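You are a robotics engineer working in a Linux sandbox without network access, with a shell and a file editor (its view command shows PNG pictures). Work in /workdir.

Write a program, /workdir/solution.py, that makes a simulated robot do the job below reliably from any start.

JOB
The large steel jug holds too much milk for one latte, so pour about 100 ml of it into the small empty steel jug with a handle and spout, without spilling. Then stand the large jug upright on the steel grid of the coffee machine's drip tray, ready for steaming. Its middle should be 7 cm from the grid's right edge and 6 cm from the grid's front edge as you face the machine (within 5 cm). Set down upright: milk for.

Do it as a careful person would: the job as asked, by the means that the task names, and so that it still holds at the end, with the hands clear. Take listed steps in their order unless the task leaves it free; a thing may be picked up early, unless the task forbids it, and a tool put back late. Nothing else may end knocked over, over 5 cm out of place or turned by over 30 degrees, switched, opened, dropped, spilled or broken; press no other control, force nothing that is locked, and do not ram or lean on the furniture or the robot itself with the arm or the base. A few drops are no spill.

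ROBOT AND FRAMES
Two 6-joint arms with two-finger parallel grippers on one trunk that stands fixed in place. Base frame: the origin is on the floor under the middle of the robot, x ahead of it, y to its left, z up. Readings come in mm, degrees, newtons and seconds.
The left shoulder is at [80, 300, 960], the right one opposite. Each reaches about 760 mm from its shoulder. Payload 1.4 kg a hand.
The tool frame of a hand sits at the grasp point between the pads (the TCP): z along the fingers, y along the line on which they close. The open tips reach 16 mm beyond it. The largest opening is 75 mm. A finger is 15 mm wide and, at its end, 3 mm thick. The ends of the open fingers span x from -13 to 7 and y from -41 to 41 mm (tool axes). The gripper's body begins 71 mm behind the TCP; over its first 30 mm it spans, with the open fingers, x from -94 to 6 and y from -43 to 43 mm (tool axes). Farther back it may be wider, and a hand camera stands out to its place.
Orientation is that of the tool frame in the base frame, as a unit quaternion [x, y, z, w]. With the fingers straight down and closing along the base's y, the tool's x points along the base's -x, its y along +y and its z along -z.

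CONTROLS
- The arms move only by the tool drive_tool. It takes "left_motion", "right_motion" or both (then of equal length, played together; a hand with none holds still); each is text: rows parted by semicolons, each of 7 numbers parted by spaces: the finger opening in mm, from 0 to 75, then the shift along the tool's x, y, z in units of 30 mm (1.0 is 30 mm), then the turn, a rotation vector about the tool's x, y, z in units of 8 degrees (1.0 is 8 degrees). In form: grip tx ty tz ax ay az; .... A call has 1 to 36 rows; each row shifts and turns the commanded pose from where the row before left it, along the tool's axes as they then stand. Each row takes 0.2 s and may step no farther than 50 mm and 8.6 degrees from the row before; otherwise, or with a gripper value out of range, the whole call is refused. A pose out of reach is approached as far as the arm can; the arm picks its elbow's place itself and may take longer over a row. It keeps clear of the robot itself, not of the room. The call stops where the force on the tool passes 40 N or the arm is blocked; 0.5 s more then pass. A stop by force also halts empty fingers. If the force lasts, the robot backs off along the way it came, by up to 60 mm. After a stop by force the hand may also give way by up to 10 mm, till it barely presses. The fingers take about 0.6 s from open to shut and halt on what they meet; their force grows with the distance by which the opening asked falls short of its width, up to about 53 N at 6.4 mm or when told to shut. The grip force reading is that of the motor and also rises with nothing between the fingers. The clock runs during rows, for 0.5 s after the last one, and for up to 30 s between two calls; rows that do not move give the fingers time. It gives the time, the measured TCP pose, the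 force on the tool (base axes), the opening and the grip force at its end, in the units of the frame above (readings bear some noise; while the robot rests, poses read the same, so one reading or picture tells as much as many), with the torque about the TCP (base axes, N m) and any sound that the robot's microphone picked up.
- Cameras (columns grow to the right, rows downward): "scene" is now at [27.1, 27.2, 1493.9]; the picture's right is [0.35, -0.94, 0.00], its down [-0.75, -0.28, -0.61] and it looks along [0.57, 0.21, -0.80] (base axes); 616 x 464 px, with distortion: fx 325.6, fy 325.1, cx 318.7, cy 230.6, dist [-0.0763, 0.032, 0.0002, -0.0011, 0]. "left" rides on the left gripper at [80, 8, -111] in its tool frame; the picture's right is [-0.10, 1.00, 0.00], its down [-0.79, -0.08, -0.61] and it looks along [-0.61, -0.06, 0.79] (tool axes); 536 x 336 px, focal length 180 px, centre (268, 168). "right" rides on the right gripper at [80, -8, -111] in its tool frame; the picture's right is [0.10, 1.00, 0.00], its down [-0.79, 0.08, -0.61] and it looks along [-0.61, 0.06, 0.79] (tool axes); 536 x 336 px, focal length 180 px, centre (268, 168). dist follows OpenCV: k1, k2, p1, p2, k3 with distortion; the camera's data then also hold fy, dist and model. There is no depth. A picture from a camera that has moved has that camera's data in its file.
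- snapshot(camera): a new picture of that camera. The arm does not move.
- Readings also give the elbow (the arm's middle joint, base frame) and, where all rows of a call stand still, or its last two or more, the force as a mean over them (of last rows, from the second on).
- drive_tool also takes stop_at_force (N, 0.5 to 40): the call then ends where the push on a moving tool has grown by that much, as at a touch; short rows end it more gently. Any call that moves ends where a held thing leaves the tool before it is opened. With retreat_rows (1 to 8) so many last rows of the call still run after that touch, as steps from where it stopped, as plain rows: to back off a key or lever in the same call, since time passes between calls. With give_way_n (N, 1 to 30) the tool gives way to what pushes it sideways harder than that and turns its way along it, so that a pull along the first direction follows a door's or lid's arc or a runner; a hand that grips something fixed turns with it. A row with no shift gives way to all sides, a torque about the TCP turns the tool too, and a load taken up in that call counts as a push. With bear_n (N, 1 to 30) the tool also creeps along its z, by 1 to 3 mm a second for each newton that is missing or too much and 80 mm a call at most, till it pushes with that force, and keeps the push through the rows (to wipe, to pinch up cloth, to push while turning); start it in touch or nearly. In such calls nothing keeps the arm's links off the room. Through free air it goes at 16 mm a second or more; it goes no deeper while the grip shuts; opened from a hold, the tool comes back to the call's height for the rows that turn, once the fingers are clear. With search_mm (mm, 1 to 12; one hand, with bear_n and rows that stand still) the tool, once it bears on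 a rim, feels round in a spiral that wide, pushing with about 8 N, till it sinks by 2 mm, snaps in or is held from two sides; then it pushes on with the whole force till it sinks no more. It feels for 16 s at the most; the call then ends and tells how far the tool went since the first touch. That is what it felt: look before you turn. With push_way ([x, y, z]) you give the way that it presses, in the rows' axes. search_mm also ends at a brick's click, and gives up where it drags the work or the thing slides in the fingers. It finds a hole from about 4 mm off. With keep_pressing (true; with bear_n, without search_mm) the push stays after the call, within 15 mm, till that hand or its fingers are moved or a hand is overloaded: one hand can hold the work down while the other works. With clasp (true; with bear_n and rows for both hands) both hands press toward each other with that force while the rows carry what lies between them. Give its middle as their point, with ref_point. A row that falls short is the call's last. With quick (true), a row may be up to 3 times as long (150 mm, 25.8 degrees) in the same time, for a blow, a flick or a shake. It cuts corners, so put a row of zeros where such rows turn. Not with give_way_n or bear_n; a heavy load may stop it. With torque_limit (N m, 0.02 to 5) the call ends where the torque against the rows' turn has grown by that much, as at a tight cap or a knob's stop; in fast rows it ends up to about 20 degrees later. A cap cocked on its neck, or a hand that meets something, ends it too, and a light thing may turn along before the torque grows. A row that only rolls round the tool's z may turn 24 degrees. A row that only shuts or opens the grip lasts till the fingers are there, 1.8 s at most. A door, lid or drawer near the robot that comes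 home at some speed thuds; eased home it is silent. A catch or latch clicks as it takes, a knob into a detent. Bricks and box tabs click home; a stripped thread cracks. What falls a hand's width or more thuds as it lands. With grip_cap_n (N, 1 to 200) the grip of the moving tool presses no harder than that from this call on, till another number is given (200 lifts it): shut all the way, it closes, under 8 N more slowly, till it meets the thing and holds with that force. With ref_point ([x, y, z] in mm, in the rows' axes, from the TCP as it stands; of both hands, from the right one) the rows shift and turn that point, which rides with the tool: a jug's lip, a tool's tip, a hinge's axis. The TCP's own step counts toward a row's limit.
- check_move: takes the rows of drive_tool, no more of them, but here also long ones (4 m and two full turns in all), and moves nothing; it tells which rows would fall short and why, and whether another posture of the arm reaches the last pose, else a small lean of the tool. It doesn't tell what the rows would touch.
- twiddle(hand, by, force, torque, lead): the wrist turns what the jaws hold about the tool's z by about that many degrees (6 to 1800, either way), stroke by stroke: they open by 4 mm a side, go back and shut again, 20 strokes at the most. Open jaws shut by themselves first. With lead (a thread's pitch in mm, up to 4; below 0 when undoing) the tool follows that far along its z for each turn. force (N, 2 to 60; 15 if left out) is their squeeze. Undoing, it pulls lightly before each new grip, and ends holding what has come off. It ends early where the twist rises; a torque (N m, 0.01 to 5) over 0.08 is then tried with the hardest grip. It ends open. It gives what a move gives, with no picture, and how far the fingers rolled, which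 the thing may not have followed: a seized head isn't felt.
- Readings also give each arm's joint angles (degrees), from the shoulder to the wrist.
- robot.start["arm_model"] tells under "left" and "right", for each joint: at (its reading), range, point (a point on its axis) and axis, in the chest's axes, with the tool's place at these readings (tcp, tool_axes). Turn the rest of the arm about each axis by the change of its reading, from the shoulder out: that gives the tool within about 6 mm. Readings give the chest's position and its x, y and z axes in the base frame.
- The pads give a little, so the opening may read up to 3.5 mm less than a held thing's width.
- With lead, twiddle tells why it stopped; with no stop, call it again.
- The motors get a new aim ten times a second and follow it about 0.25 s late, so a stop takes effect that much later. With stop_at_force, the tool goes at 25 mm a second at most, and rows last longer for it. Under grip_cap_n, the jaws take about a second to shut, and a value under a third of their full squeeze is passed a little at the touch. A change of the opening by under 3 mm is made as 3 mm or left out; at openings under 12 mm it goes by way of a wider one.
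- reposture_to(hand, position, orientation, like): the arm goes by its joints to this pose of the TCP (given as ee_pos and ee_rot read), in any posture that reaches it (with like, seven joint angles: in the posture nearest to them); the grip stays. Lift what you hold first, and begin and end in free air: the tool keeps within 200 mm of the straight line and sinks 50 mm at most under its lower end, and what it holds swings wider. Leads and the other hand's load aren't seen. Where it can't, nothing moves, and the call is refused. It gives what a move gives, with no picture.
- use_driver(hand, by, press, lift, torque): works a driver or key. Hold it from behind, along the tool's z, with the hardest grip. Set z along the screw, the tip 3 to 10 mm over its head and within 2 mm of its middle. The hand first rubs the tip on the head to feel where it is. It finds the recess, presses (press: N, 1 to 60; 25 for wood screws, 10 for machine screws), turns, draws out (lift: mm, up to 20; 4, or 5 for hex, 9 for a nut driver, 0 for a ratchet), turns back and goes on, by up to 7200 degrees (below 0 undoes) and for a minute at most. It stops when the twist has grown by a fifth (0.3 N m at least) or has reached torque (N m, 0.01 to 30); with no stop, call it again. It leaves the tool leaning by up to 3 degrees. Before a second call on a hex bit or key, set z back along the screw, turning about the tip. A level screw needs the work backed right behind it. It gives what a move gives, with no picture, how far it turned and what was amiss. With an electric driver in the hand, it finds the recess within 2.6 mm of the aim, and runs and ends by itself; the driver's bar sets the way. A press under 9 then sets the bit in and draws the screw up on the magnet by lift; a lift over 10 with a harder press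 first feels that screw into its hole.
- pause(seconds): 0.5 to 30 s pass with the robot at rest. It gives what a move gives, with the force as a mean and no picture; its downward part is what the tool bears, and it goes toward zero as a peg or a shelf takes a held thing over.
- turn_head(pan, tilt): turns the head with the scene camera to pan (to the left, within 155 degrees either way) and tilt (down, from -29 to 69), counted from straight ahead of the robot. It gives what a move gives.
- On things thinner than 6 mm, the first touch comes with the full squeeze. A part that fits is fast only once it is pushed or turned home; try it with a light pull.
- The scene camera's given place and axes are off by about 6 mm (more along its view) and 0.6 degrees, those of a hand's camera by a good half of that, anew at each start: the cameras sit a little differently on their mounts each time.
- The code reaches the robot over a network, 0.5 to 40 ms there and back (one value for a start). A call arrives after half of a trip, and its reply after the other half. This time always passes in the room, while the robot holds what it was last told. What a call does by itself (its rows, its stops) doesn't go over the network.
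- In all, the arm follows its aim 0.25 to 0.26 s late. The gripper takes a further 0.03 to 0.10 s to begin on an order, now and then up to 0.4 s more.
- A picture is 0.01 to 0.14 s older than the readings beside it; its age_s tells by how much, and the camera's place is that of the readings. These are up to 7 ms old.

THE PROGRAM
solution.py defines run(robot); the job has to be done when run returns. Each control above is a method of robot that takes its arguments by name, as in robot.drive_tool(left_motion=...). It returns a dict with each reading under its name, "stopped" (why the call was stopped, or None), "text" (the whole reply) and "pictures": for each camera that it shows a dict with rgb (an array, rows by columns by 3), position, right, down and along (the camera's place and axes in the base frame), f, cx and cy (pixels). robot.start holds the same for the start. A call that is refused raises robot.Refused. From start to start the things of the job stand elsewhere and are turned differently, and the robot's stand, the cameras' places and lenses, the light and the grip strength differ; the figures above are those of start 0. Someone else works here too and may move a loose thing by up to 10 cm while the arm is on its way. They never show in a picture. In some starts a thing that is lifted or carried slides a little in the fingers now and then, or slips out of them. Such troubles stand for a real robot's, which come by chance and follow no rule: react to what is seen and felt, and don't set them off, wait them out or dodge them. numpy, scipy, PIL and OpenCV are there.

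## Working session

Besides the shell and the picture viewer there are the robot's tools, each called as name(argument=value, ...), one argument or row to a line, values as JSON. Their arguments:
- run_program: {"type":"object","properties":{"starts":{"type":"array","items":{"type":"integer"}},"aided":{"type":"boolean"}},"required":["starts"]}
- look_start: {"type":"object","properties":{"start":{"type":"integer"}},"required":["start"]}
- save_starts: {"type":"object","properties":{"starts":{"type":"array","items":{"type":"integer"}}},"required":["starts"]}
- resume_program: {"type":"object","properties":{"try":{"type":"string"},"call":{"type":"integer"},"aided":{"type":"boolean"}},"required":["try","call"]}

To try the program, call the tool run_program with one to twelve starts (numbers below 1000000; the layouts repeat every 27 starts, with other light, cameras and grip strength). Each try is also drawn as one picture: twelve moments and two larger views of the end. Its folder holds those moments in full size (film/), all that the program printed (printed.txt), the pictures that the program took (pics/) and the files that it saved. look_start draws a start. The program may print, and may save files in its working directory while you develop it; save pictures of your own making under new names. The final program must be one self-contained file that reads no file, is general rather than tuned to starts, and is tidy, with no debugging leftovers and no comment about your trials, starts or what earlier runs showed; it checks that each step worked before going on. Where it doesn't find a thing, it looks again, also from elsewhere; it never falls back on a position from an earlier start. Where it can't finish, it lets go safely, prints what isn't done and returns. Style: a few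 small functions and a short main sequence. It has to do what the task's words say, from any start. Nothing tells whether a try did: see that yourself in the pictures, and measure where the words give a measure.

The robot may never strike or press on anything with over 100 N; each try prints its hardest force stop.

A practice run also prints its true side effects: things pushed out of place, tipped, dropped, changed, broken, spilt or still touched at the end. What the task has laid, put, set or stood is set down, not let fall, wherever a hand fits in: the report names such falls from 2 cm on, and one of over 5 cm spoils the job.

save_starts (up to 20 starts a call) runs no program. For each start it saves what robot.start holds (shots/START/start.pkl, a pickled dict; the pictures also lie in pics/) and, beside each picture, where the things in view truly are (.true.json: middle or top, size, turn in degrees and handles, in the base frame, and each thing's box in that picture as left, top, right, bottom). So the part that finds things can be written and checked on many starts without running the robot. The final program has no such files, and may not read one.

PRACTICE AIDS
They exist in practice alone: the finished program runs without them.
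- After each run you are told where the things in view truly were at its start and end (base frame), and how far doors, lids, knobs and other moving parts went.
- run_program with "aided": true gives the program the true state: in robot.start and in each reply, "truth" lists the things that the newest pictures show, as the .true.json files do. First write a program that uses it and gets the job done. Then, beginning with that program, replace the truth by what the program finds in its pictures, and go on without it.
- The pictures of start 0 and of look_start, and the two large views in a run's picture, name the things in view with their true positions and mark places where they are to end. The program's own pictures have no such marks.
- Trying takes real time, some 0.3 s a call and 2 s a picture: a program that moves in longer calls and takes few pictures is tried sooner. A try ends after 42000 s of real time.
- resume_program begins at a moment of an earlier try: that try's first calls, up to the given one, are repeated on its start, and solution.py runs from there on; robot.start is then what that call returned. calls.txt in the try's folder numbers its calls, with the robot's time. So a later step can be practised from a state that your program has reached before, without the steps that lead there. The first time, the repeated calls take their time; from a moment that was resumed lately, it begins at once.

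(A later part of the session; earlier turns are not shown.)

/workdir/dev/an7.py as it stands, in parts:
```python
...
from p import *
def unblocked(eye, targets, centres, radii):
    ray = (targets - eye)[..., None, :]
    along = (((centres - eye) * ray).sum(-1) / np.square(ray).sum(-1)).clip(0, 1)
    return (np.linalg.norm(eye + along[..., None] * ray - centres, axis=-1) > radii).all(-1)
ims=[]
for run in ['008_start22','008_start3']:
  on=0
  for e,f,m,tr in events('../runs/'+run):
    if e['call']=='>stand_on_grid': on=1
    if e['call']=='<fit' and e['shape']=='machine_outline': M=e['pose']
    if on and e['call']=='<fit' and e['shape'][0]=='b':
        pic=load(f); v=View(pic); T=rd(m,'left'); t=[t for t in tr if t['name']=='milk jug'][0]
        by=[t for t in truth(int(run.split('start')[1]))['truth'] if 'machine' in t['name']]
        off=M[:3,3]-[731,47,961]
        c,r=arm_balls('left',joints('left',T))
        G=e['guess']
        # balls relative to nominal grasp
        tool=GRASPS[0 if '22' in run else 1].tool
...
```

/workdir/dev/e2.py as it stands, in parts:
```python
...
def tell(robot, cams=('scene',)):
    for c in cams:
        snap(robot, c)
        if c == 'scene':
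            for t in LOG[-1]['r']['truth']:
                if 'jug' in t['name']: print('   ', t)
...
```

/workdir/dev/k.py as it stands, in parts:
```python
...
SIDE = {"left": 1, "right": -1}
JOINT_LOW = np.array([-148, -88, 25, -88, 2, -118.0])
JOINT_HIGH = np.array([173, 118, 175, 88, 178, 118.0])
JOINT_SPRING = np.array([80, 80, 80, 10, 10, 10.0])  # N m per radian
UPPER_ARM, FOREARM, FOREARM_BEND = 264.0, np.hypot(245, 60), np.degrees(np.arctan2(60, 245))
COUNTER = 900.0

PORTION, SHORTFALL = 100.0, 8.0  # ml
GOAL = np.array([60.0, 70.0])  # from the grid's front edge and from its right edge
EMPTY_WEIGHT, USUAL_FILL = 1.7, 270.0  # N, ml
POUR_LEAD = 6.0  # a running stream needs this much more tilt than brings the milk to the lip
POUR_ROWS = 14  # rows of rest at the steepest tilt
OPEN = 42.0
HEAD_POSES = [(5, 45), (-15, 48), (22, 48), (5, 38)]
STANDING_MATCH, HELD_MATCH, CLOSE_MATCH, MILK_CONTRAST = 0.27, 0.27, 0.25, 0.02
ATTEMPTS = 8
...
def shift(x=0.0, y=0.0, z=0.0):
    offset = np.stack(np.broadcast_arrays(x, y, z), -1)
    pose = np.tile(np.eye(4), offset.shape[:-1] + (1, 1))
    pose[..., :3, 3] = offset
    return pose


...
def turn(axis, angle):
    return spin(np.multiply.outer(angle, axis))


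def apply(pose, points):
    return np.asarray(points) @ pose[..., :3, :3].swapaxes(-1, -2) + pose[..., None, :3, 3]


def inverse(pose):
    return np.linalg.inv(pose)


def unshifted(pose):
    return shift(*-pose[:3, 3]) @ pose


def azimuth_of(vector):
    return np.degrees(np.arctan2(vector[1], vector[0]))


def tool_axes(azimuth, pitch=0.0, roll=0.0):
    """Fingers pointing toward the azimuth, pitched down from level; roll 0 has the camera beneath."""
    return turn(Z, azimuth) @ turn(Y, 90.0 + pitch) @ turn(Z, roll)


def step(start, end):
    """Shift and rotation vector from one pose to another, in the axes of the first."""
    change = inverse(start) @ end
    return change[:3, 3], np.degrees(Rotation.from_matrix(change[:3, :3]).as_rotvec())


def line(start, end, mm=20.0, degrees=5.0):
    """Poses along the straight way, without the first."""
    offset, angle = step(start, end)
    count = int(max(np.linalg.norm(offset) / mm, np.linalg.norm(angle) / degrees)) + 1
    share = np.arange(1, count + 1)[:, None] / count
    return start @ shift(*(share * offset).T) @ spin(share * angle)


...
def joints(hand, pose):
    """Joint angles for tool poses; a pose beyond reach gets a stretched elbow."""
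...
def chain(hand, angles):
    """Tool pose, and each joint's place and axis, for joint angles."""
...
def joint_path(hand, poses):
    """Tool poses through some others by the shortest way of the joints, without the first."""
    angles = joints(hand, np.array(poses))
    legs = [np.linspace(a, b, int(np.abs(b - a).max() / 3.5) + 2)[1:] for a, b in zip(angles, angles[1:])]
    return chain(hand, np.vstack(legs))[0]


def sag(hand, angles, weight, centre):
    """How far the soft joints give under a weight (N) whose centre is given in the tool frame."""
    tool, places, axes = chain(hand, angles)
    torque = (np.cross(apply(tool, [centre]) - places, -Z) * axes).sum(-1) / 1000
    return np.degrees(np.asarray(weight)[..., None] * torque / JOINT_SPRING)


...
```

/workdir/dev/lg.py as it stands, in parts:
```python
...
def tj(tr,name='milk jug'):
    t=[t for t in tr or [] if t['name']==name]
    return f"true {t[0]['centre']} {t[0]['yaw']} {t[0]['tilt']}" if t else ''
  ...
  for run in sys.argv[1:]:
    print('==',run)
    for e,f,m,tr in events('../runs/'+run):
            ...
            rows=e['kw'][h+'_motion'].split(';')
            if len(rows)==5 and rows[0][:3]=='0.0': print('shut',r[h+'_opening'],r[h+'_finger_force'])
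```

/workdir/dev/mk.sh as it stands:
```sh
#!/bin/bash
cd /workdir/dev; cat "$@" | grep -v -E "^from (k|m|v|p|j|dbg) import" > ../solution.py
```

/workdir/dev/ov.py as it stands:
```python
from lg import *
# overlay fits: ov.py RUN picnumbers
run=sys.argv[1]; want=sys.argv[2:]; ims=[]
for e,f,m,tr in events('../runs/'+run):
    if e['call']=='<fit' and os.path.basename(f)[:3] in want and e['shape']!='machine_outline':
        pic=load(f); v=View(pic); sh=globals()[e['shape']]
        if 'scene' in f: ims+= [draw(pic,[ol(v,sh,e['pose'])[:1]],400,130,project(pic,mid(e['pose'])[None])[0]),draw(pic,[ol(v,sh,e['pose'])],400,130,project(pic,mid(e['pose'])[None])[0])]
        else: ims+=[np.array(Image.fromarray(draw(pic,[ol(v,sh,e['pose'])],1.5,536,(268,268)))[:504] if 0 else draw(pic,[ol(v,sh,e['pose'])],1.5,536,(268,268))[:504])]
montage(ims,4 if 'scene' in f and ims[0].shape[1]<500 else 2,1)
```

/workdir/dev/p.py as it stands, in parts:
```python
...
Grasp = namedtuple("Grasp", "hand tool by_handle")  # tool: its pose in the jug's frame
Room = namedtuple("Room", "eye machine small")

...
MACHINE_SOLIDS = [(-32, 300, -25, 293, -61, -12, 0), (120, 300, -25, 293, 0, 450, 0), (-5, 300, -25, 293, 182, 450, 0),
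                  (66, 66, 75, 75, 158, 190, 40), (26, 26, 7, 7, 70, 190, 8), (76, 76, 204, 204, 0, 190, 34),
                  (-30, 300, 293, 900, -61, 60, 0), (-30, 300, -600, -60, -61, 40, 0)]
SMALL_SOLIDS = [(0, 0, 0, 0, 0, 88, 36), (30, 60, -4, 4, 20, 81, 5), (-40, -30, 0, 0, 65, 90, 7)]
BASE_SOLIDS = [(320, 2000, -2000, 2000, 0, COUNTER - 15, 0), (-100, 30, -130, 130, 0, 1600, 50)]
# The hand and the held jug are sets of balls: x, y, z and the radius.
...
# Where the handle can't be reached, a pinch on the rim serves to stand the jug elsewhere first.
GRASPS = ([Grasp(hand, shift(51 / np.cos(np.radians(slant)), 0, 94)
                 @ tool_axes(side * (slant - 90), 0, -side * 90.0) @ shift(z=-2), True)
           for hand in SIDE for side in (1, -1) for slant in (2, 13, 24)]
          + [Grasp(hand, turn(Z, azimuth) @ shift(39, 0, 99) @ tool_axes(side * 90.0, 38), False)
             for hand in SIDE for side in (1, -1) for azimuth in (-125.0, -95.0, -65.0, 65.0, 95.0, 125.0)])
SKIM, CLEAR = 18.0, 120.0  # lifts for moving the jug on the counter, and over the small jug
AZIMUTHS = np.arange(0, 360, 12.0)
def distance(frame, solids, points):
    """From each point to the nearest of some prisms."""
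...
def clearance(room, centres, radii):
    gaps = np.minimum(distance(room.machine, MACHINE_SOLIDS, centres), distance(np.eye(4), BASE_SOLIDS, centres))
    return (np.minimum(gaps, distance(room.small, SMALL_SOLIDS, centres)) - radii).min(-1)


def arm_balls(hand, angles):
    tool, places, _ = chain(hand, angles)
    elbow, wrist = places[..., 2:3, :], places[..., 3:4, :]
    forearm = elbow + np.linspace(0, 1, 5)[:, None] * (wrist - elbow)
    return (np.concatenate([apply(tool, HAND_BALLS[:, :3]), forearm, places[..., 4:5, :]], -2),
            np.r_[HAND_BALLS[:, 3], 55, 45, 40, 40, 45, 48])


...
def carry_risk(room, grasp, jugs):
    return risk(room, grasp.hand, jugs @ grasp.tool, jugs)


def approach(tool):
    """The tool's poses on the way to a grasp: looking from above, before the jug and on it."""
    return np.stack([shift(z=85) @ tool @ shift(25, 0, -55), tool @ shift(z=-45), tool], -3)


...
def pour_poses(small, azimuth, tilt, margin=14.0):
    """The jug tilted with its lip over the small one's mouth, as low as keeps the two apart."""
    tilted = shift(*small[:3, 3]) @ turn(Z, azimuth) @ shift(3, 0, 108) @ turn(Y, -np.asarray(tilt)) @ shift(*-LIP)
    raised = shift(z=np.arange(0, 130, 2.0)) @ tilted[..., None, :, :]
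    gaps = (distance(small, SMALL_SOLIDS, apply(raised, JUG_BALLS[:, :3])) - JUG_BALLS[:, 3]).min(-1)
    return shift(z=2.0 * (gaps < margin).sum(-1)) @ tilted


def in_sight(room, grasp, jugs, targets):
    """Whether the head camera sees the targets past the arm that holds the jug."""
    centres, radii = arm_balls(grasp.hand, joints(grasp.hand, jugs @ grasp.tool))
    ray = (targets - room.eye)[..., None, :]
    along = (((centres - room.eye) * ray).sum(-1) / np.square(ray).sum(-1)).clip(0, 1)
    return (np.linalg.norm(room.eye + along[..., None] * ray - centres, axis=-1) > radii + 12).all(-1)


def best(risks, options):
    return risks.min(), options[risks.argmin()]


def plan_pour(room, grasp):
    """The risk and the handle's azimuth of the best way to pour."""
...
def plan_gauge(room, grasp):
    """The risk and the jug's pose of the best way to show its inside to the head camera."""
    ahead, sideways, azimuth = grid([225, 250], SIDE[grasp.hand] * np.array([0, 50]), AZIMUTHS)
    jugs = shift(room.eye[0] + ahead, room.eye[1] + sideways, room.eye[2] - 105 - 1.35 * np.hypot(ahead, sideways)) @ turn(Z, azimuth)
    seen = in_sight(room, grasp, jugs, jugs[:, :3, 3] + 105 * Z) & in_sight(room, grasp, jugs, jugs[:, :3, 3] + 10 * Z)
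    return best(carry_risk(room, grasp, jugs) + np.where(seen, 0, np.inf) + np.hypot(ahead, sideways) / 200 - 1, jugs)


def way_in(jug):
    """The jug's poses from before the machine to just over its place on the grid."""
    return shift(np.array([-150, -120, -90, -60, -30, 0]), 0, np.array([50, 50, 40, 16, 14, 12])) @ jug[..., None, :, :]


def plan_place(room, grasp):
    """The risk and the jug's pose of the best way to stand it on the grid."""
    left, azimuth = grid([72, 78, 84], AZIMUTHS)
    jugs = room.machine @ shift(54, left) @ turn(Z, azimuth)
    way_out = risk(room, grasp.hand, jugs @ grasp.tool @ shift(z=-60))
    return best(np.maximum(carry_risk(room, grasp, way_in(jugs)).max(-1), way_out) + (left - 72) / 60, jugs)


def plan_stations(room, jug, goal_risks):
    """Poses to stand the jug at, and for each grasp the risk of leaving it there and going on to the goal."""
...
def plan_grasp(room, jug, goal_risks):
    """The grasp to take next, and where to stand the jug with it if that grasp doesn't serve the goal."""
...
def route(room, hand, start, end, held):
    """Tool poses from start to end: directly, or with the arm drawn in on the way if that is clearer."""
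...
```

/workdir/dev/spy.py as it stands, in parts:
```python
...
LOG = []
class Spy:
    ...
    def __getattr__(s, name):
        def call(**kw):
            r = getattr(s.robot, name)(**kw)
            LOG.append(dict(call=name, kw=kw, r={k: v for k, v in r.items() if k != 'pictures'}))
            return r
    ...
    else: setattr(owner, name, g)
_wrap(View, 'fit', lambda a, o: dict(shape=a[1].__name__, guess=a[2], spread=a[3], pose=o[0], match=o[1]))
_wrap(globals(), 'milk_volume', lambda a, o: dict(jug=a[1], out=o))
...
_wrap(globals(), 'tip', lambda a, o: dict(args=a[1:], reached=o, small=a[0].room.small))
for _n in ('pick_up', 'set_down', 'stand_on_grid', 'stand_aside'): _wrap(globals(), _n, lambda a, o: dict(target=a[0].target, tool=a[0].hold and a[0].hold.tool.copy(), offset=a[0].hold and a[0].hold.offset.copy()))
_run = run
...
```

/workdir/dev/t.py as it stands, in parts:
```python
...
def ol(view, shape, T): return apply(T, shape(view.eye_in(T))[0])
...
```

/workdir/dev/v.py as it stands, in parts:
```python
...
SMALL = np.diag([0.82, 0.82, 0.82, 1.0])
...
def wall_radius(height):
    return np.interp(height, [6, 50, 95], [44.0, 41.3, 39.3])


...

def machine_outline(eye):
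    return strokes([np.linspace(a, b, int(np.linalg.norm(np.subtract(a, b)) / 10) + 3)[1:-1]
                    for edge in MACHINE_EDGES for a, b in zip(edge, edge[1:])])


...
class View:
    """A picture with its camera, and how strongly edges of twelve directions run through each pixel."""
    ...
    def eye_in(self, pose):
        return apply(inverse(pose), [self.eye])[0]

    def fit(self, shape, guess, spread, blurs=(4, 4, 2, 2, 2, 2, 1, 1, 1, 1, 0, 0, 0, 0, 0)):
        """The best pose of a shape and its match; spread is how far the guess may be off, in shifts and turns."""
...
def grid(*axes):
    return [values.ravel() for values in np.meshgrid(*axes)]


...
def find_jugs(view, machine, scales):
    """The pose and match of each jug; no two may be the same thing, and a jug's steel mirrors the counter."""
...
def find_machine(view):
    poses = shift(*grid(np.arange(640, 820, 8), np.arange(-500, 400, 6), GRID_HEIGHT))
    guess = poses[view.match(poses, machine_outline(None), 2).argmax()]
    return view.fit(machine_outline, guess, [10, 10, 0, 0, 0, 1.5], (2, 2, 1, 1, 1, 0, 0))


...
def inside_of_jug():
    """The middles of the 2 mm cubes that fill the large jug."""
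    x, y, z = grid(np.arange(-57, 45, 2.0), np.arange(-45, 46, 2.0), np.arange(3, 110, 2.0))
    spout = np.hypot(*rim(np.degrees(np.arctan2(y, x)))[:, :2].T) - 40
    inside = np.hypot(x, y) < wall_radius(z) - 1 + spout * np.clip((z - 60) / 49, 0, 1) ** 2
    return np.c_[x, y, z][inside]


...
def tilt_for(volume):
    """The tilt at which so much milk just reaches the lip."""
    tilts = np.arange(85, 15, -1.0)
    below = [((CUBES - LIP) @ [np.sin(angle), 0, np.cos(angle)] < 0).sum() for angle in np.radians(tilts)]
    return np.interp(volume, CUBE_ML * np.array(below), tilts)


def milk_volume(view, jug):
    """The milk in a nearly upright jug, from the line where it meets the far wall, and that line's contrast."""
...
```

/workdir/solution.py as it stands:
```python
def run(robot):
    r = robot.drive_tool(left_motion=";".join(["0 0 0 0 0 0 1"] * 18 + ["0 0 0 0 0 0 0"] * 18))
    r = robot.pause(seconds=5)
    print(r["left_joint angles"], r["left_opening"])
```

View /tmp/a.png

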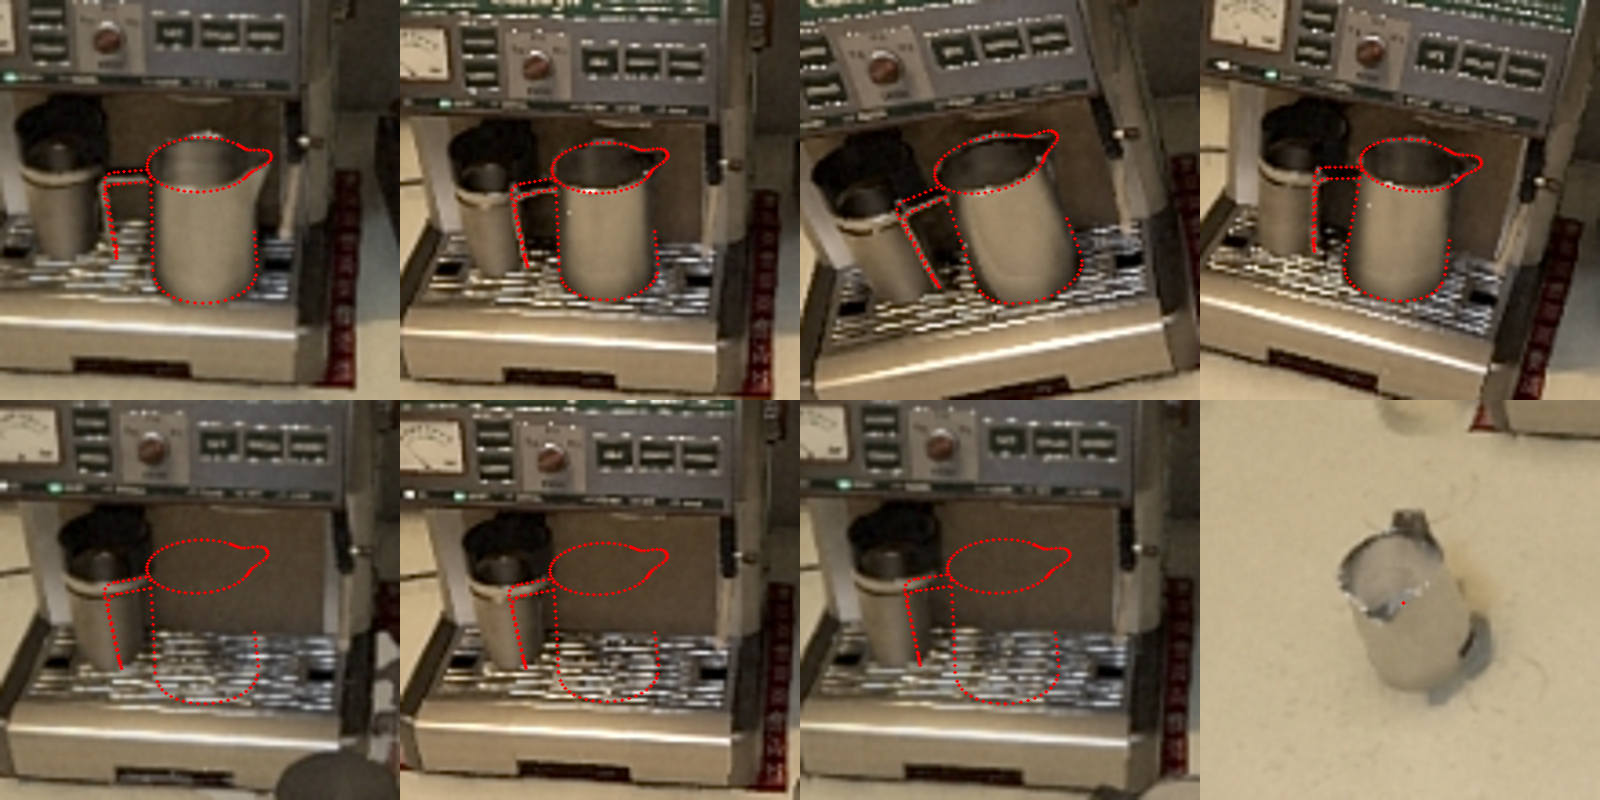

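```bash
cd /workdir/dev; mkdir -p old8; cp k.py v.py p.py m.py j.py old8/; python - <<'E'
import re
def sub(f,a,b,n=1):
    s=open(f).read(); assert s.count(a)>=1,(f,a); open(f,'w').write(s.replace(a,b))
sub('k.py','''# N m per radian
''','''# N m per radian
JOINT_LAG = np.array([0.25, 0.8, 0.65, 0.5, 0.35, 0.2])  # how far friction holds a joint back
''')
sub('k.py','PORTION, SHORTFALL = 100.0, 8.0','PORTION, SHORTFALL = 100.0, 10.0')
sub('k.py','STANDING_MATCH, HELD_MATCH, CLOSE_MATCH, MILK_CONTRAST = 0.27, 0.27, 0.25, 0.02','STANDING_MATCH, HELD_MATCH, CLOSE_MATCH, MILK_CONTRAST = 0.29, 0.25, 0.25, 0.02')
sub('v.py','inside = np.hypot(x, y) < wall_radius(z) - 1 +','inside = np.hypot(x, y) < wall_radius(z) - 1.8 +')
sub('v.py','''def machine_outline(eye):''','''def unblocked(eye, targets, centres, radii):
    """Whether each target shows from the eye past some balls."""
    ray = (targets - eye)[..., None, :]
    along = (((centres - eye) * ray).sum(-1) / np.square(ray).sum(-1)).clip(0, 1)
    return (np.linalg.norm(eye + along[..., None] * ray - centres, axis=-1) > radii).all(-1)


def partly_hidden(shape, pose, centres, radii):
    """A shape at about this pose, without what some balls hide of it."""
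    def outline(eye):
        points, tangents = shape(eye)
        shown = unblocked(eye, points, apply(inverse(pose), centres), radii / np.linalg.norm(pose[:3, 0]))
        return (points[shown], tangents[shown]) if shown.sum() > 20 else (points, tangents)
    return outline


def machine_outline(eye):''')
sub('p.py','Room = namedtuple("Room", "eye machine small")','Room = namedtuple("Room", "eye machine small large", defaults=[None])')
sub('p.py','shift(51 / np.cos','shift(53.5 / np.cos')
sub('p.py','-side * 90.0) @ shift(z=-2), True)','-side * 90.0) @ shift(z=-3), True)')
sub('p.py','''    gaps = np.minimum(distance(room.machine, MACHINE_SOLIDS, centres), distance(np.eye(4), BASE_SOLIDS, centres))
    return (np.minimum(gaps, distance(room.small, SMALL_SOLIDS, centres)) - radii).min(-1)
''','''    obstacles = [(np.eye(4), BASE_SOLIDS), (room.machine, MACHINE_SOLIDS), (room.small, SMALL_SOLIDS), (room.large, LARGE_SOLIDS)]
    return (np.min([distance(frame, solids, centres) for frame, solids in obstacles if frame is not None], 0) - radii).min(-1)
''')
sub('p.py','BASE_SOLIDS =','LARGE_SOLIDS = [(0, 0, 0, 0, 0, 108, 44), (-50, 72, 0, 0, 25, 108, 9)]\nBASE_SOLIDS =')
sub('p.py','''looking from above, before the jug and on it."""
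    return np.stack([shift(z=85) @ tool @ shift(25, 0, -55), tool @ shift(z=-45), tool], -3)''','''looking from above, before the jug, close to it and on it."""
    return np.stack([shift(z=85) @ tool @ shift(15, 0, -62), tool @ shift(-6, 0, -62), tool @ shift(z=-30), tool], -3)''')
sub('p.py','''    ray = (targets - room.eye)[..., None, :]
    along = (((centres - room.eye) * ray).sum(-1) / np.square(ray).sum(-1)).clip(0, 1)
    return (np.linalg.norm(room.eye + along[..., None] * ray - centres, axis=-1) > radii + 12).all(-1)
''','''    return unblocked(room.eye, targets, centres, radii + 12)
''')
sub('p.py','np.array([50, 50, 40, 16, 14, 12])','np.array([50, 50, 40, 26, 22, 20])')
sub('p.py','grid([72, 78, 84], AZIMUTHS)','grid([76, 82, 88], AZIMUTHS)')
sub('p.py','(left - 72) / 60','(left - 76) / 60')
E
cat > m.py <<'E'
from p import *


# ---------------------------------------------------------------- moving

class Setback(Exception):
    """A step did not work; the robot has to draw back and look again."""


class Arm:
    """Drives one arm to wanted poses, aiming off by what its soft joints give and its friction holds back."""

    def __init__(self, robot, hand):
        self.robot, self.hand, self.reply = robot, hand, robot.start
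        self.opening, self.weight, self.centre = OPEN, 0.0, np.zeros(3)
        self.way_out = []  # the poses that lead back into free air
        self.take_stock()

    @property
    def at(self):
        pose = shift(*self.reply[self.hand + "_ee_pos"])
        pose[:3, :3] = Rotation.from_quat(self.reply[self.hand + "_ee_rot"]).as_matrix()
        return pose

    @property
    def holding(self):
        return self.opening == 0 and 1.0 < self.reply[self.hand + "_opening"] < 8

    @property
    def miss(self):
        """How far the tool is from the wanted pose, counting 2 mm for a degree."""
        offset, angle = step(self.at, self.want)
        return max(np.linalg.norm(offset), 2 * np.linalg.norm(angle))

    def stay(self):
        """Makes the place where the arm has come to rest the wanted one."""
        self.want, self.trim, self.lag = self.at, np.zeros(6), np.zeros(6)
        self.angles = joints(self.hand, self.want)

    def take_stock(self):
        """Infers the motors' aim from the readings."""
        self.stay()
        self.aim = chain(self.hand, self.angles - sag(self.hand, self.angles, self.weight, self.centre))[0]

    def follow(self, poses, weight=None, rest=2):
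        """Goes through the poses, a row each, while the borne weight changes to the one given."""
        weights = np.linspace(self.weight, self.weight if weight is None else weight, len(poses) + 1)[1:]
        aims = [self.aim]
        for angles, borne in zip(joints(self.hand, np.array(poses)) + self.trim, weights):
            self.lag, self.angles = np.clip(self.lag + 3 * (angles - self.angles), -JOINT_LAG, JOINT_LAG), angles
            angles = np.clip(angles + self.lag - sag(self.hand, angles, borne, self.centre), JOINT_LOW + 1, JOINT_HIGH - 1)
            aims += list(line(aims[-1], chain(self.hand, angles)[0], 45, 8.2))
        aims += [aims[-1]] * rest
        self.want, self.weight = poses[-1], weights[-1]
        for first in range(1, len(aims), 36):
            self.send(aims[first:first + 36])

    def send(self, aims):
        rows = []
        for aim in aims:
            offset, angle = step(self.aim, aim)
            rows.append(" ".join(f"{value:.5f}" for value in [self.opening, *offset / 30, *angle / 8]))
            self.aim = aim
        self.reply = self.robot.drive_tool(**{self.hand + "_motion": ";".join(rows)})
        if self.reply["stopped"] or self.weight and not self.holding:
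            self.weight *= self.holding
            self.take_stock()
            raise Setback(f"the {self.hand} arm stopped: {self.reply['stopped'] or 'the jug left its fingers'}")

    def go(self, pose, mm=15.0, degrees=4.0, **options):
        self.follow(line(self.want, pose, mm, degrees), **options)

    def settle(self, mm=2.5):
        """Trims the aim until the readings agree with the wanted pose; for free air only."""
        for _ in range(3):
            if self.miss < mm:
                return
            error = joints(self.hand, self.want) - joints(self.hand, self.at)
            self.trim = self.trim + np.clip(0.8 * error, -1.2, 1.2)
            self.follow([self.want], rest=1)
        if self.miss > 10:
            self.stay()
            raise Setback(f"something holds the {self.hand} arm back")

    def grip(self, opening):
        self.opening = opening
        self.follow([self.want], rest=4)

    def release(self):
        """Takes the spring out of the joints, so that the hand stays where it is, and opens."""
        self.stay()
        self.follow([self.want], weight=0.0)
        self.grip(OPEN)
        back = self.want @ shift(z=-62)
        self.way_out = [back, shift(z=80) @ back]

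    def leave(self, weight):
        while self.way_out:
            self.go(self.way_out.pop(0), mm=10, weight=weight * self.holding, rest=0)


class Hold:
    """The jug in a hand: turns wanted poses of the jug into poses of the tool, as pictures correct them."""

    def __init__(self, arm, grasp, jug):
        self.arm, self.grasp, self.tool, self.offset = arm, grasp, grasp.tool.copy(), np.zeros(3)
        self.believe(jug)
        self.offset[2] = (jug @ self.tool)[2, 3] - arm.at[2, 3]
        arm.centre = apply(inverse(self.tool), [(3, 0, 40)])[0]

    @property
    def jug(self):
        return shift(*self.offset) @ self.arm.at @ inverse(self.tool)

    def tools(self, jugs):
        return shift(*-self.offset) @ jugs @ self.tool

    def balls(self):
        centres, radii = arm_balls(self.arm.hand, joints(self.arm.hand, self.arm.at))
        return centres + self.offset, radii

    def believe(self, jug):
        """Takes over a seen pose, but not its height, which one camera can't tell."""
        self.tool[:3, :3] = (inverse(jug) @ self.arm.at)[:3, :3]
        self.offset[:2] = (jug @ self.tool)[:2, 3] - self.arm.at[:2, 3]

    def find(self, view, spread):
        jug, match = view.fit(partly_hidden(bare_jug_outline, self.jug, *self.balls()), self.jug, spread)
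        if match < HELD_MATCH:
            raise Setback("the jug isn't seen in the hand")
        return jug
E
cat > j.py <<'E'
from m import *


# ---------------------------------------------------------------- the job

class Job:
    """The robot's arms and what it has found out so far."""

    def __init__(self, robot):
        self.robot, self.arms = robot, {hand: Arm(robot, hand) for hand in SIDE}
        self.room = self.jug = self.hold = self.first_volume = self.volume = self.steepest = None
        self.lead, self.placed = POUR_LEAD, False

    @property
    def poured(self):
        return 0.0 if self.volume is None else self.first_volume - self.volume

    def view(self, camera="scene"):
        return View(self.robot.snapshot(camera=camera)["pictures"][camera])


def weight_of(volume):
    return EMPTY_WEIGHT + 0.0101 * (volume or USUAL_FILL)


def travel(job, arm, tool):
    arm.leave(weight_of(job.volume))
    arm.trim = np.zeros(6)
    room = job.room and job.room._replace(large=None if job.hold else job.jug)
    arm.follow(route(room, arm.hand, arm.want, tool, job.hold.tool if arm.holding else None))


def clear_view(job):
    """Swings both arms out to the sides; a jug that is still held stays upright."""
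    if job.hold and not job.hold.arm.holding:
        job.hold = None
    for arm in job.arms.values():
        if arm.opening == 0 and not (job.hold and job.hold.arm is arm):
            arm.release()
        tool = shift(225, 535 * SIDE[arm.hand], 1130) @ tool_axes(55 * SIDE[arm.hand], 55)
        if arm.holding:
            heading = azimuth_of(job.hold.tool[:, 2])
            tool = shift(260, 600 * SIDE[arm.hand], 1150) @ turn(Z, 55 * SIDE[arm.hand] - heading) @ unshifted(job.hold.tool)
        if not np.allclose(arm.want, tool, atol=0.1):
            travel(job, arm, tool)
        if arm.miss > 15:
            arm.take_stock()


def survey(job):
    """Finds the machine and the jugs that stand on the counter, turning the head until it sees them."""
    clear_view(job)
    for pan, tilt in HEAD_POSES:
        job.robot.turn_head(pan=pan, tilt=tilt)
        job.robot.pause(seconds=0.5)
        view = job.view()
        machine, machine_match = find_machine(view)
        jugs = find_jugs(view, machine, [SMALL] if job.hold else [SMALL, np.eye(4)])
        if min(machine_match, *(match for _, match in jugs)) > STANDING_MATCH:
            small = jugs[0][0] @ inverse(SMALL)
            if job.room and np.linalg.norm(small[:3, 3] - job.room.small[:3, 3]) < 15:
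                small = view.fit(jug_outline, job.room.small @ SMALL, *NEAR)[0] @ inverse(SMALL)
            job.room, job.jug = Room(view.eye, machine, small), None if job.hold else jugs[1][0]
            return
    raise Setback("the two jugs and the coffee machine aren't all in sight")


NEAR = [5, 5, 0, 0, 0, 4], (2, 1, 1, 1, 0, 0, 0)


def pick_up(job, grasp):
    """Homes in on the jug with the hand's camera, pinches it and lifts it just off the counter."""
    arm, seen = job.arms[grasp.hand], job.jug
    look = approach(seen @ grasp.tool)[0]
    travel(job, arm, look)
    for stage, spread, limit in [(1, [16, 16, 8, 3, 3, 5], 45), (2, [3, 3, 3, 2, 2, 2], 14)]:
        arm.settle(5)
        found, match = job.view(arm.hand).fit(jug_outline, seen, spread)
        if match < CLOSE_MATCH or np.linalg.norm(step(seen @ grasp.tool, found @ grasp.tool)[0]) > limit:
            raise Setback("the jug isn't where it stood")
        seen = found
        poses = approach(seen @ grasp.tool)
        arm.way_out = [poses[1], look] if stage == 2 else [look]
        arm.go(poses[stage], mm=15 if stage == 1 else 7)
    arm.settle()
    arm.go(poses[3], mm=5)
    if arm.miss > 10:
        raise Setback("the fingers are caught on the jug")
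    arm.grip(0)
    if not arm.holding:
        raise Setback("the fingers missed the jug")
    job.hold = Hold(arm, grasp, job.jug)
    arm.way_out = [shift(z=CLEAR if grasp.by_handle else 50) @ arm.at]
    arm.go(shift(z=SKIM) @ arm.at, mm=2, weight=weight_of(job.volume))


def set_down(job, place):
    """Lowers the jug from just above a place, leaves its weight to that, and lets go."""
    hold, arm = job.hold, job.hold.arm
    arm.go(hold.tools(shift(z=4) @ place), mm=2.5, rest=0)
    arm.follow(line(arm.want, hold.tools(shift(z=-1) @ place), mm=0.5), weight=0.0)
    if hold.jug[2, 3] < place[2, 3] - 25:
        raise Setback("nothing bears the jug there")
    job.jug, job.hold = place, None
    arm.release()


def stand_aside(job, goal_risks):
    """Stands the carried jug on the counter where another grasp can take it on."""
    hold = job.hold
    stations, onward = plan_stations(job.room, job.room.small, goal_risks)
    lowering = carry_risk(job.room, hold.grasp, shift(z=CLEAR if hold.grasp.by_handle else 50) @ stations)
    risk_left, station = best(onward[grasp_index(hold.grasp)] + lowering, stations)
    if risk_left == np.inf:
        raise Setback("there is no free place for the jug")
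    above = hold.tools(shift(z=CLEAR if hold.grasp.by_handle else 50) @ station)
    travel(job, hold.arm, above)
    hold.arm.settle(5)
    hold.arm.way_out = [above]
    hold.arm.go(hold.tools(shift(z=SKIM) @ station))
    set_down(job, station)


def grasp_index(grasp):
    return next(index for index, other in enumerate(GRASPS) if other is grasp)


def take_hold(job, goal_risk):
    """Gets the jug into a grasp that serves a goal, turning it on the counter first where need be."""
    for _ in range(6):
        goal_risks = [goal_risk(job.room, grasp) if grasp.by_handle else np.inf for grasp in GRASPS]
        if job.hold and goal_risks[grasp_index(job.hold.grasp)] < np.inf:
            return
        if job.hold:
            stand_aside(job, goal_risks)
        else:
            risk_ahead, grasp, station = plan_grasp(job.room, job.jug, goal_risks)
            if risk_ahead == np.inf:
                raise Setback("no hand can get at the jug")
            pick_up(job, grasp)
            if station is None:
                return
            arm = job.hold.arm
            arm.way_out = []
            arm.follow(joint_path(arm.hand, [arm.want, job.hold.tools(shift(z=SKIM) @ station)]))
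            arm.way_out = [shift(z=50) @ arm.want]
            set_down(job, station)
        survey(job)
    raise Setback("the jug didn't come into the right grasp")


def pour_risk(room, grasp):
    return plan_pour(room, grasp)[0] + plan_gauge(room, grasp)[0] + min(place_risk(room, grasp), 6)


def place_risk(room, grasp):
    return plan_place(room, grasp)[0]


def gauge(job):
    """Shows the jug to the head camera and reads how much milk it holds; gives the jug's pose."""
    hold = job.hold
    travel(job, hold.arm, hold.tools(plan_gauge(job.room, hold.grasp)[1]))
    hold.arm.settle(5)
    job.robot.pause(seconds=1.0)
    view = job.view()
    jug = hold.find(view, [14, 14, 8, 2.5, 2.5, 6])
    volume, contrast = milk_volume(view, jug)
    if contrast < MILK_CONTRAST:
        raise Setback("the milk's level can't be made out")
    job.volume, job.first_volume = volume, job.first_volume or volume
    hold.arm.weight = weight_of(volume)
    return jug


def aim_at_small(job):
    """Checks that the small jug still stands where it did, and corrects the held jug's place by the same picture."""
    hold, stood = job.hold, job.room.small @ SMALL
    hold.arm.settle(5)
    view = job.view()
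    centres, radii = hold.balls()
    shape = partly_hidden(jug_outline, stood, np.r_[centres, apply(hold.jug, [25 * Z, 55 * Z, 85 * Z])], np.r_[radii, 45, 45, 45])
    small, match = view.fit(shape, stood, *NEAR)
    if match < HELD_MATCH or np.linalg.norm(small[:2, 3] - stood[:2, 3]) > 10:
        raise Setback("the small jug isn't where it stood")
    hold.believe(hold.find(view, [10, 10, 1.5, 1.5, 0, 6]))


def tip(job, ready, steepest, volume_after):
    """Tilts the jug over the small one, first to just short of pouring, and back; gives the tilt reached."""
    hold, arm = job.hold, job.hold.arm
    azimuth = plan_pour(job.room, hold.grasp)[1]

    def tools(first, last, per_row, margin):
        tilts = np.linspace(first, last, int(abs(last - first) / per_row) + 2)
        return hold.tools(pour_poses(job.room.small, azimuth, tilts, margin))

    travel(job, arm, tools(0, 0, 1, 32)[0])
    aim_at_small(job)
    arm.way_out = [arm.want]
    arm.follow(tools(0, ready, 2.5, 28))
    aim_at_small(job)
    arm.go(tools(ready, ready, 1, 14)[0], mm=5)
    arm.settle(4)
    arm.follow(tools(ready, steepest, 0.8, 14), weight=weight_of(volume_after), rest=POUR_ROWS)
    reached = np.degrees(np.arccos(hold.jug[2, 2]))
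    arm.follow(np.vstack([tools(steepest, ready, 3, 14), tools(ready, 0, 3.5, 28)]))
    arm.way_out = []
    return reached


def pour(job):
    """Pours in rounds and reads the level after each; the first falls short on purpose and shows how the jug pours."""
    job.hold.believe(gauge(job))
    lead, share, reached = POUR_LEAD, 0.55, 0.0
    for _ in range(5):
        if job.poured > PORTION - SHORTFALL:
            return
        volume_after = job.volume - share * (PORTION - job.poured)
        ready = tilt_for(job.volume) + min(lead - POUR_LEAD, 0) - 5
        reached = tip(job, ready, max(tilt_for(volume_after) + lead, reached + 1.8), volume_after)
        gauge(job)
        lead, share = reached - tilt_for(job.volume), 1.0
        print(f"poured {job.poured:.0f} ml so far")
    if job.poured < PORTION - SHORTFALL:
        raise Setback("the milk doesn't run")


def stand_on_grid(job):
    hold, arm = job.hold, job.hold.arm
    target = plan_place(job.room, hold.grasp)[1]
    way = way_in(target)
    travel(job, arm, hold.tools(shift(z=25) @ way[0]))
    for before in (shift(z=25) @ way[0], way[1]):
        arm.go(hold.tools(before))
        arm.settle(5)
        hold.believe(hold.find(job.view(), [10, 10, 2, 3, 3, 6]))
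    arm.go(hold.tools(way[1]))
    arm.settle(5)
    arm.way_out = list(hold.tools(way[[5, 3, 1]]))
    arm.follow(np.vstack([line(a, b, mm=8) for a, b in zip(hold.tools(way[1:]), hold.tools(way[2:]))]))
    set_down(job, target)
    job.placed = True
    back = arm.way_out[0]
    arm.way_out = [back, shift(-60, 0, 30) @ back]


def stands_on_grid(job):
    clear_view(job)
    jug, match = job.view().fit(jug_outline, job.jug, [12, 12, 0, 0, 0, 8])
    off = apply(inverse(job.room.machine), [jug[:3, 3]])[0, :2] - GOAL
    return match > STANDING_MATCH and np.linalg.norm(off) < 45


def give_up(job):
    try:
        clear_view(job)
        if job.hold:
            stand_aside(job, np.zeros(len(GRASPS)))
            clear_view(job)
    except Setback as problem:
        print("Can't clear the hands:", problem)
    if job.poured < PORTION - SHORTFALL:
        print(f"Not done: only about {job.poured:.0f} of {PORTION:.0f} ml are poured.")
    print("Not done: the large jug isn't seen standing on the grid.")


def run(robot):
    job = Job(robot)
    for _ in range(ATTEMPTS):
        try:
            if not job.placed:
                survey(job)
                if job.poured < PORTION - SHORTFALL:
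                    take_hold(job, pour_risk)
                    pour(job)
                take_hold(job, place_risk)
                stand_on_grid(job)
            if stands_on_grid(job):
                print(f"Done: about {job.poured:.0f} ml are poured, and the large jug stands on the grid.")
                return
            break
        except Setback as problem:
            print("Looking again:", problem)
    give_up(job)
E
python - <<'E'
s=open('spy.py').read()
s=s.replace("shape=a[1].__name__,","shape=a[1].__name__ if a[1].__name__!='outline' else ('bare_masked' if abs(np.linalg.norm(a[2][:3,0])-1)<.01 else 'small_masked'), pts=apply(o[0], a[1](a[0].eye_in(o[0]))[0]).astype(np.float32) if len(LOG)<1e9 else 0,")
s=s.replace("dict(target=a[0].target, tool=","dict(target=a[0].jug, tool=")
open('spy.py','w').write(s)
s=open('lg.py').read()
s=s.replace("if len(rows)==5 and rows[0][:3]=='0.0': print('shut',r[h+'_opening'],r[h+'_finger_force'])","g=float(rows[0].split()[0])\n            if g!=G.get(h,42): G[h]=g; print('shut' if g==0 else 'open',r['clock'],r[h+'_opening'],tj(r.get('truth')))")
s=s.replace("    print('==',run)","    print('==',run); G={}")
open('lg.py','w').write(s)
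s=open('ov.py').read()
s=s.replace("sh=globals()[e['shape']]","P=e['pts']").replace("ol(v,sh,e['pose'])","P")
open('ov.py','w').write(s)
E
cat an6.py; time python an6.py | tail -32
```

```text
from t import *
from p import *
import sys
def name(g): i=[k for k,h in enumerate(GRASPS) if h is g][0]; return f"{g.hand[0]}{'+-'[i//3%2]}{i%3}" if i<12 else f"{g.hand[0]}rim{i}"
def room_of(s):
    tr=truth(s); gy=thing(tr,'brewing spot')['top'][1]
    return Room(np.array([35,8,1494.]),shift(731,gy-75,961),true_jug(tr,'small milk jug',9)), true_jug(tr)
def solve(room,J):
    P=[plan_pour(room,g) for g in GRASPS[:12]]; M=[plan_gauge(room,g) for g in GRASPS[:12]]; Q=[plan_place(room,g) for g in GRASPS[:12]]
    goal=[p[0]+m[0]+min(q[0],6) for p,m,q in zip(P,M,Q)]+[np.inf]*24; out=''
    for k in range(4):
        r,g,st=plan_grasp(room,J,goal)
        if r==np.inf: return out+' FAIL'
        i=[k for k,h in enumerate(GRASPS) if h is g][0]
        out+=f' {name(g)}({pick_risk(room,g,J):.1f})'
        if r==np.inf: return out+' FAIL'
        if st is None: return out+f' pour {P[i][0]:.1f}@{P[i][1]} gauge {M[i][0]:.1f}@{yaw_of(M[i][1]):.0f} place {Q[i][0]:.1f}@{yaw_of(Q[i][1]):.0f},{Q[i][1][1,3]-room.machine[1,3]:.0f} best {min(q[0] for q in Q):.1f}'
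        J=st; out+=f'->{st[:2,3].round()},{yaw_of(st):.0f}'
    return out
if __name__=='__main__':
  if len(sys.argv)>1:
    rng=np.random.default_rng(int(sys.argv[1])); n=0
    for k in range(150):
        s=k%27; room,J=room_of(s); a=rng.uniform(0,7); d=shift(*(rng.uniform(50,100)*np.array([np.cos(a),np.sin(a)])))
        if k%2: J=d@J@turn(Z,rng.uniform(-20,20))
        else: room=room._replace(small=d@room.small)
        if min(J[0,3],room.small[0,3])<380 or max(J[0,3],room.small[0,3])>640 or np.linalg.norm(J[:2,3]-room.small[:2,3])<130: continue
        o=solve(room,J); n+=1
        if 'FAIL' in o or 'best inf' in o or o.count('->')>2 or 'pour 9' in o or 'gauge 8' in o: print(s,J[:2,3].round(),round(yaw_of(J)),room.small[:2,3].round(),o)
    print(n); sys.exit()
  for s in range(27):
    room,J=room_of(s); t0=time.time(); print(s,solve(room,J),round(time.time()-t0,1))
0  l-0(1.0)->[480. 103.],-72 r-1(0.7)->[420. -77.],-12 l+1(0.6) pour 1.1@84.0 gauge 0.3@12 place 1.0@108,82 best 0.7 3.0
1  rrim32(4.2)->[ 420. -188.],-156 l-2(0.4)->[ 480. -188.],-120 r-0(1.8) pour 1.1@288.0 gauge 0.3@-24 place 1.0@-132,88 best 0.6 2.3
2  lrim18(4.2)->[480.   9.],156 r+2(0.7)->[ 480. -171.],48 l+0(0.3) pour 1.2@60.0 gauge 0.3@24 place 0.7@120,82 best 0.7 2.6
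3  r+2(0.4)->[ 480. -227.],48 l+0(0.3) pour 1.2@60.0 gauge 0.3@24 place 0.7@120,82 best 0.7 1.8
4  l-1(0.6)->[480. 116.],-60 r-2(0.5)->[ 480. -124.],-12 l+1(0.5) pour 1.3@60.0 gauge 0.3@12 place 1.0@108,82 best 0.7 2.6
5  r+2(0.4)->[ 480. -142.],48 l+0(0.3) pour 1.3@60.0 gauge 0.3@24 place 0.7@120,82 best 0.7 1.7
6  l+0(1.3) pour 1.1@96.0 gauge 0.3@24 place 0.7@120,82 best 0.7 1.0
7  l-2(0.7)->[480. 139.],-48 r-2(0.4)->[ 420. -101.],0 l+0(0.4) pour 1.1@96.0 gauge 0.3@24 place 0.7@120,82 best 0.7 2.9
8  l-2(0.6)->[480.  76.],-60 r-2(0.6)->[ 420. -164.],-12 l+0(0.8) pour 1.1@72.0 gauge 0.3@24 place 0.8@120,82 best 0.8 3.0
9  l+2(0.8) pour 1.8@84.0 gauge 0.3@0 place 2.3@96,82 best 0.7 1.3
10  r+1(0.4)->[ 480. -187.],60 l+0(0.4) pour 1.1@84.0 gauge 0.3@24 place 0.7@120,82 best 0.7 2.1
11  r-0(0.8) pour 1.0@312.0 gauge 0.3@-24 place inf@0,76 best 0.8 1.4
12  r-2(0.7)->[420.  22.],12 l+1(0.4) pour 1.0@96.0 gauge 0.3@12 place 1.0@108,82 best 0.7 2.3
13  r+2(0.5)->[ 480. -286.],36 l+2(0.3)->[ 420. -106.],-24 r-0(0.7) pour 1.1@288.0 gauge 0.3@-24 place 1.0@-132,88 best 0.6 2.5
14  rrim25(4.2)->[420.  69.],24 l+0(0.4) pour 1.1@84.0 gauge 0.3@24 place 1.0@132,76 best 1.0 1.8
15  r-2(0.3)->[420.  92.],24 l+0(0.6) pour 1.2@108.0 gauge 0.3@24 place 0.7@120,82 best 0.7 2.2
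16  rrim24(4.2)->[ 480. -172.],48 l+0(0.3) pour 1.1@84.0 gauge 0.3@24 place 0.7@120,82 best 0.7 1.9
17  r-2(0.8)->[420. -84.],0 l+0(0.5) pour 1.1@84.0 gauge 0.3@24 place 0.7@120,82 best 0.7 2.0
18  r+2(0.9)->[ 480. -203.],48 l+0(0.3) pour 1.2@60.0 gauge 0.3@24 place 0.7@120,82 best 0.7 2.1
19  l+0(0.7) pour 1.2@72.0 gauge 0.3@24 place 0.8@120,82 best 0.8 1.1
20  r-2(0.7)->[ 420. -146.],-12 l+1(0.4) pour 1.1@84.0 gauge 0.3@12 place 1.4@108,88 best 0.8 2.0
21  r-0(1.1)->[420.  24.],0 l+1(0.6) pour 1.2@84.0 gauge 0.3@12 place 1.4@108,88 best 0.8 2.2
22  l+0(0.4) pour 1.1@96.0 gauge 0.3@24 place 0.7@120,82 best 0.7 1.3
23  r-2(1.4)->[480. -58.],0 l+0(0.9) pour 1.4@60.0 gauge 0.3@24 place 0.7@120,82 best 0.7 2.2
24  l-0(1.7)->[480. 115.],-72 r-1(0.7)->[420. 115.],12 l+1(0.8) pour 1.1@96.0 gauge 0.3@12 place 1.0@108,82 best 0.7 3.0
25  r+0(1.8)->[ 480. -134.],72 l+0(0.5) pour 1.1@108.0 gauge 0.3@24 place 0.7@120,82 best 0.7 2.1
26  l-1(0.6)->[480.  86.],-72 r-2(1.0)->[420.  26.],12 l+1(0.5) pour 1.1@84.0 gauge 0.3@12 place 1.0@108,82 best 0.7 3.1
real	0m58.055s
user	0m54.502s
sys	0m3.712s
```

```bash
cd /workdir/dev; ./mk.sh k.py v.py p.py m.py j.py spy.py; python -c "
import sys; sys.path.insert(0,'/workdir'); import solution"
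```

```text
(no output)
```

run_program(
  starts=[22,3,1],
  aided=true,
)

```text
start 22: the program ran to its end; ended at 145 s after 62 calls; force stops 0; side effects: none; picture: runs/013_start22/film.png
truly, at the start (base frame, mm): milk jug middle [571.0, 6.0, 955.0], turned 68.0 degrees; small milk jug middle [483.0, 317.0, 945.0], turned 11.0 degrees; brewing spot top [792.0, 122.0, 961.0], turned -90.0 degrees; top coffee cabinet drawer middle [555.0, 100.0, 771.0], slid to 0.0 (shut 0.0, open 475.0)
truly, at the end (base frame, mm): milk jug middle [783.0, 135.0, 1016.0], turned 120.0 degrees; small milk jug middle [483.0, 317.0, 945.0], turned 11.0 degrees
truly, parts that move: top coffee cabinet drawer slides from 0 (shut) to 475 (open) mm: 0 at the start, 0 to 0 on the way, 0 at the end; steam wand turns from 0 (shut) to 45 (open) degrees: -0 at the start, -0 to -0 on the way, -0 at the end; two-cup button slides from 0 (shut) to 2 (open) mm: -0 at the start, -0 to -0 on the way, -0 at the end; one-cup button slides from 0 (shut) to 2 (open) mm: -0 at the start, -0 to -0 on the way, -0 at the end; program button slides from 0 (shut) to 2 (open) mm: -0 at the start, -0 to -0 on the way, -0 at the end; dose dial turns from 0 (shut) to 60 (open) degrees: 60 at the start, 60 to 60 on the way, 60 at the end; grind button slides from 0 (shut) to 2 (open) mm: -0 at the start, -0 to -0 on the way, -0 at the end; power button slides from 0 (shut) to 2 (open) mm: -0 at the start, -0 to -0 on the way, -0 at the end
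poured 28 ml so far
poured 92 ml so far
Done: about 92 ml are poured, and the large jug stands on the grid.

start 3: the program ran to its end; ended at 188 s after 78 calls; force stops 0; side effects: none; picture: runs/013_start3/film.png
truly, at the start (base frame, mm): milk jug middle [576.0, -39.0, 955.0], turned 131.0 degrees; small milk jug middle [416.0, 138.0, 945.0], turned -48.0 degrees; brewing spot top [792.0, 122.0, 961.0], turned -90.0 degrees; top coffee cabinet drawer middle [555.0, 100.0, 771.0], slid to 0.0 (shut 0.0, open 475.0)
truly, at the end (base frame, mm): milk jug middle [779.0, 141.0, 1016.0], turned 110.0 degrees; small milk jug middle [416.0, 138.0, 945.0], turned -48.0 degrees; brewing spot top [792.0, 122.0, 961.0], turned -90.0 degrees
truly, parts that move: top coffee cabinet drawer slides from 0 (shut) to 475 (open) mm: 0 at the start, 0 to 0 on the way, 0 at the end; steam wand turns from 0 (shut) to 45 (open) degrees: -0 at the start, -0 to -0 on the way, -0 at the end; two-cup button slides from 0 (shut) to 2 (open) mm: -0 at the start, -0 to -0 on the way, -0 at the end; one-cup button slides from 0 (shut) to 2 (open) mm: -0 at the start, -0 to -0 on the way, -0 at the end; program button slides from 0 (shut) to 2 (open) mm: -0 at the start, -0 to -0 on the way, -0 at the end; steam dial turns from 0 (shut) to 60 (open) degrees: 0 at the start, 0 to 0 on the way, 0 at the end; dose dial turns from 0 (shut) to 60 (open) degrees: 60 at the start, 60 to 60 on the way, 60 at the end; grind button slides from 0 (shut) to 2 (open) mm: -0 at the start, -0 to -0 on the way, -0 at the end
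poured 39 ml so far
poured 125 ml so far
Done: about 125 ml are poured, and the large jug stands on the grid.

start 1: the program ran to its end; ended at 464 s after 201 calls; force stops 0; side effects: milk jug tipped; spilled 119 ml or g; milk jug is still touched; something was spilt; picture: runs/013_start1/film.png
truly, at the start (base frame, mm): milk jug middle [395.0, -182.0, 955.0], turned 144.0 degrees; small milk jug middle [552.0, -58.0, 945.0], turned 18.0 degrees; brewing spot top [792.0, -178.0, 961.0], turned -90.0 degrees; kitchen scale tare button middle [634.0, 515.0, 919.0], slid to -0.0 (shut 0.0, open 2.0); portafilter middle [691.0, 350.0, 930.0], turned -90.0 degrees
truly, at the end (base frame, mm): milk jug middle [610.0, -529.0, 1194.0], turned 179.0 degrees; small milk jug middle [545.0, -58.0, 945.0], turned 22.0 degrees; brewing spot top [792.0, -178.0, 961.0], turned -90.0 degrees; two-cup button middle [749.0, -226.0, 1180.0], slid to -0.0 (shut 0.0, open 2.0); steam wand middle [757.0, -246.0, 1097.0], turned to -0.0 degrees (shut 0.0, open 45.0); one-cup button middle [749.0, -195.0, 1180.0], slid to -0.0 (shut 0.0, open 2.0); espresso cup middle [835.0, -225.0, 1263.0], turned -150.0 degrees; program button middle [749.0, -164.0, 1180.0], slid to -0.0 (shut 0.0, open 2.0); blue latte cup middle [747.0, -650.0, 932.0], turned 0.0 degrees; dose dial middle [743.0, -119.0, 1176.0], turned to 60.0 degrees (shut 0.0, open 60.0)
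truly, parts that move: kitchen scale tare button slides from 0 (shut) to 2 (open) mm: -0 at the start, -0 to -0 on the way, -0 at the end; two-cup button slides from 0 (shut) to 2 (open) mm: -0 at the start, -0 to -0 on the way, -0 at the end; one-cup button slides from 0 (shut) to 2 (open) mm: -0 at the start, -0 to -0 on the way, -0 at the end; top coffee cabinet drawer slides from 0 (shut) to 475 (open) mm: 0 at the start, 0 to 0 on the way, 0 at the end; steam wand turns from 0 (shut) to 45 (open) degrees: -0 at the start, -0 to -0 on the way, -0 at the end; program button slides from 0 (shut) to 2 (open) mm: -0 at the start, -0 to -0 on the way, -0 at the end; dose dial turns from 0 (shut) to 60 (open) degrees: 60 at the start, 60 to 60 on the way, 60 at the end; grind button slides from 0 (shut) to 2 (open) mm: -0 at the start, -0 to -0 on the way, -0 at the end
poured 34 ml so far
poured 83 ml so far
poured 96 ml so far
Looking again: something holds the right arm back
Looking again: something holds the right arm back
Looking again: something holds the right arm back
Looking again: something holds the right arm back
Looking again: something holds the right arm back
Looking again: something holds the right arm back
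Looking again: something holds the right arm back
Looking again: something holds the right arm back
Can't clear the hands: the right arm stopped: stopped in row 36 (right hand): the arm was blocked; the commanded pose is now the measured one
Not done: the large jug isn't seen standing on the grid.
```

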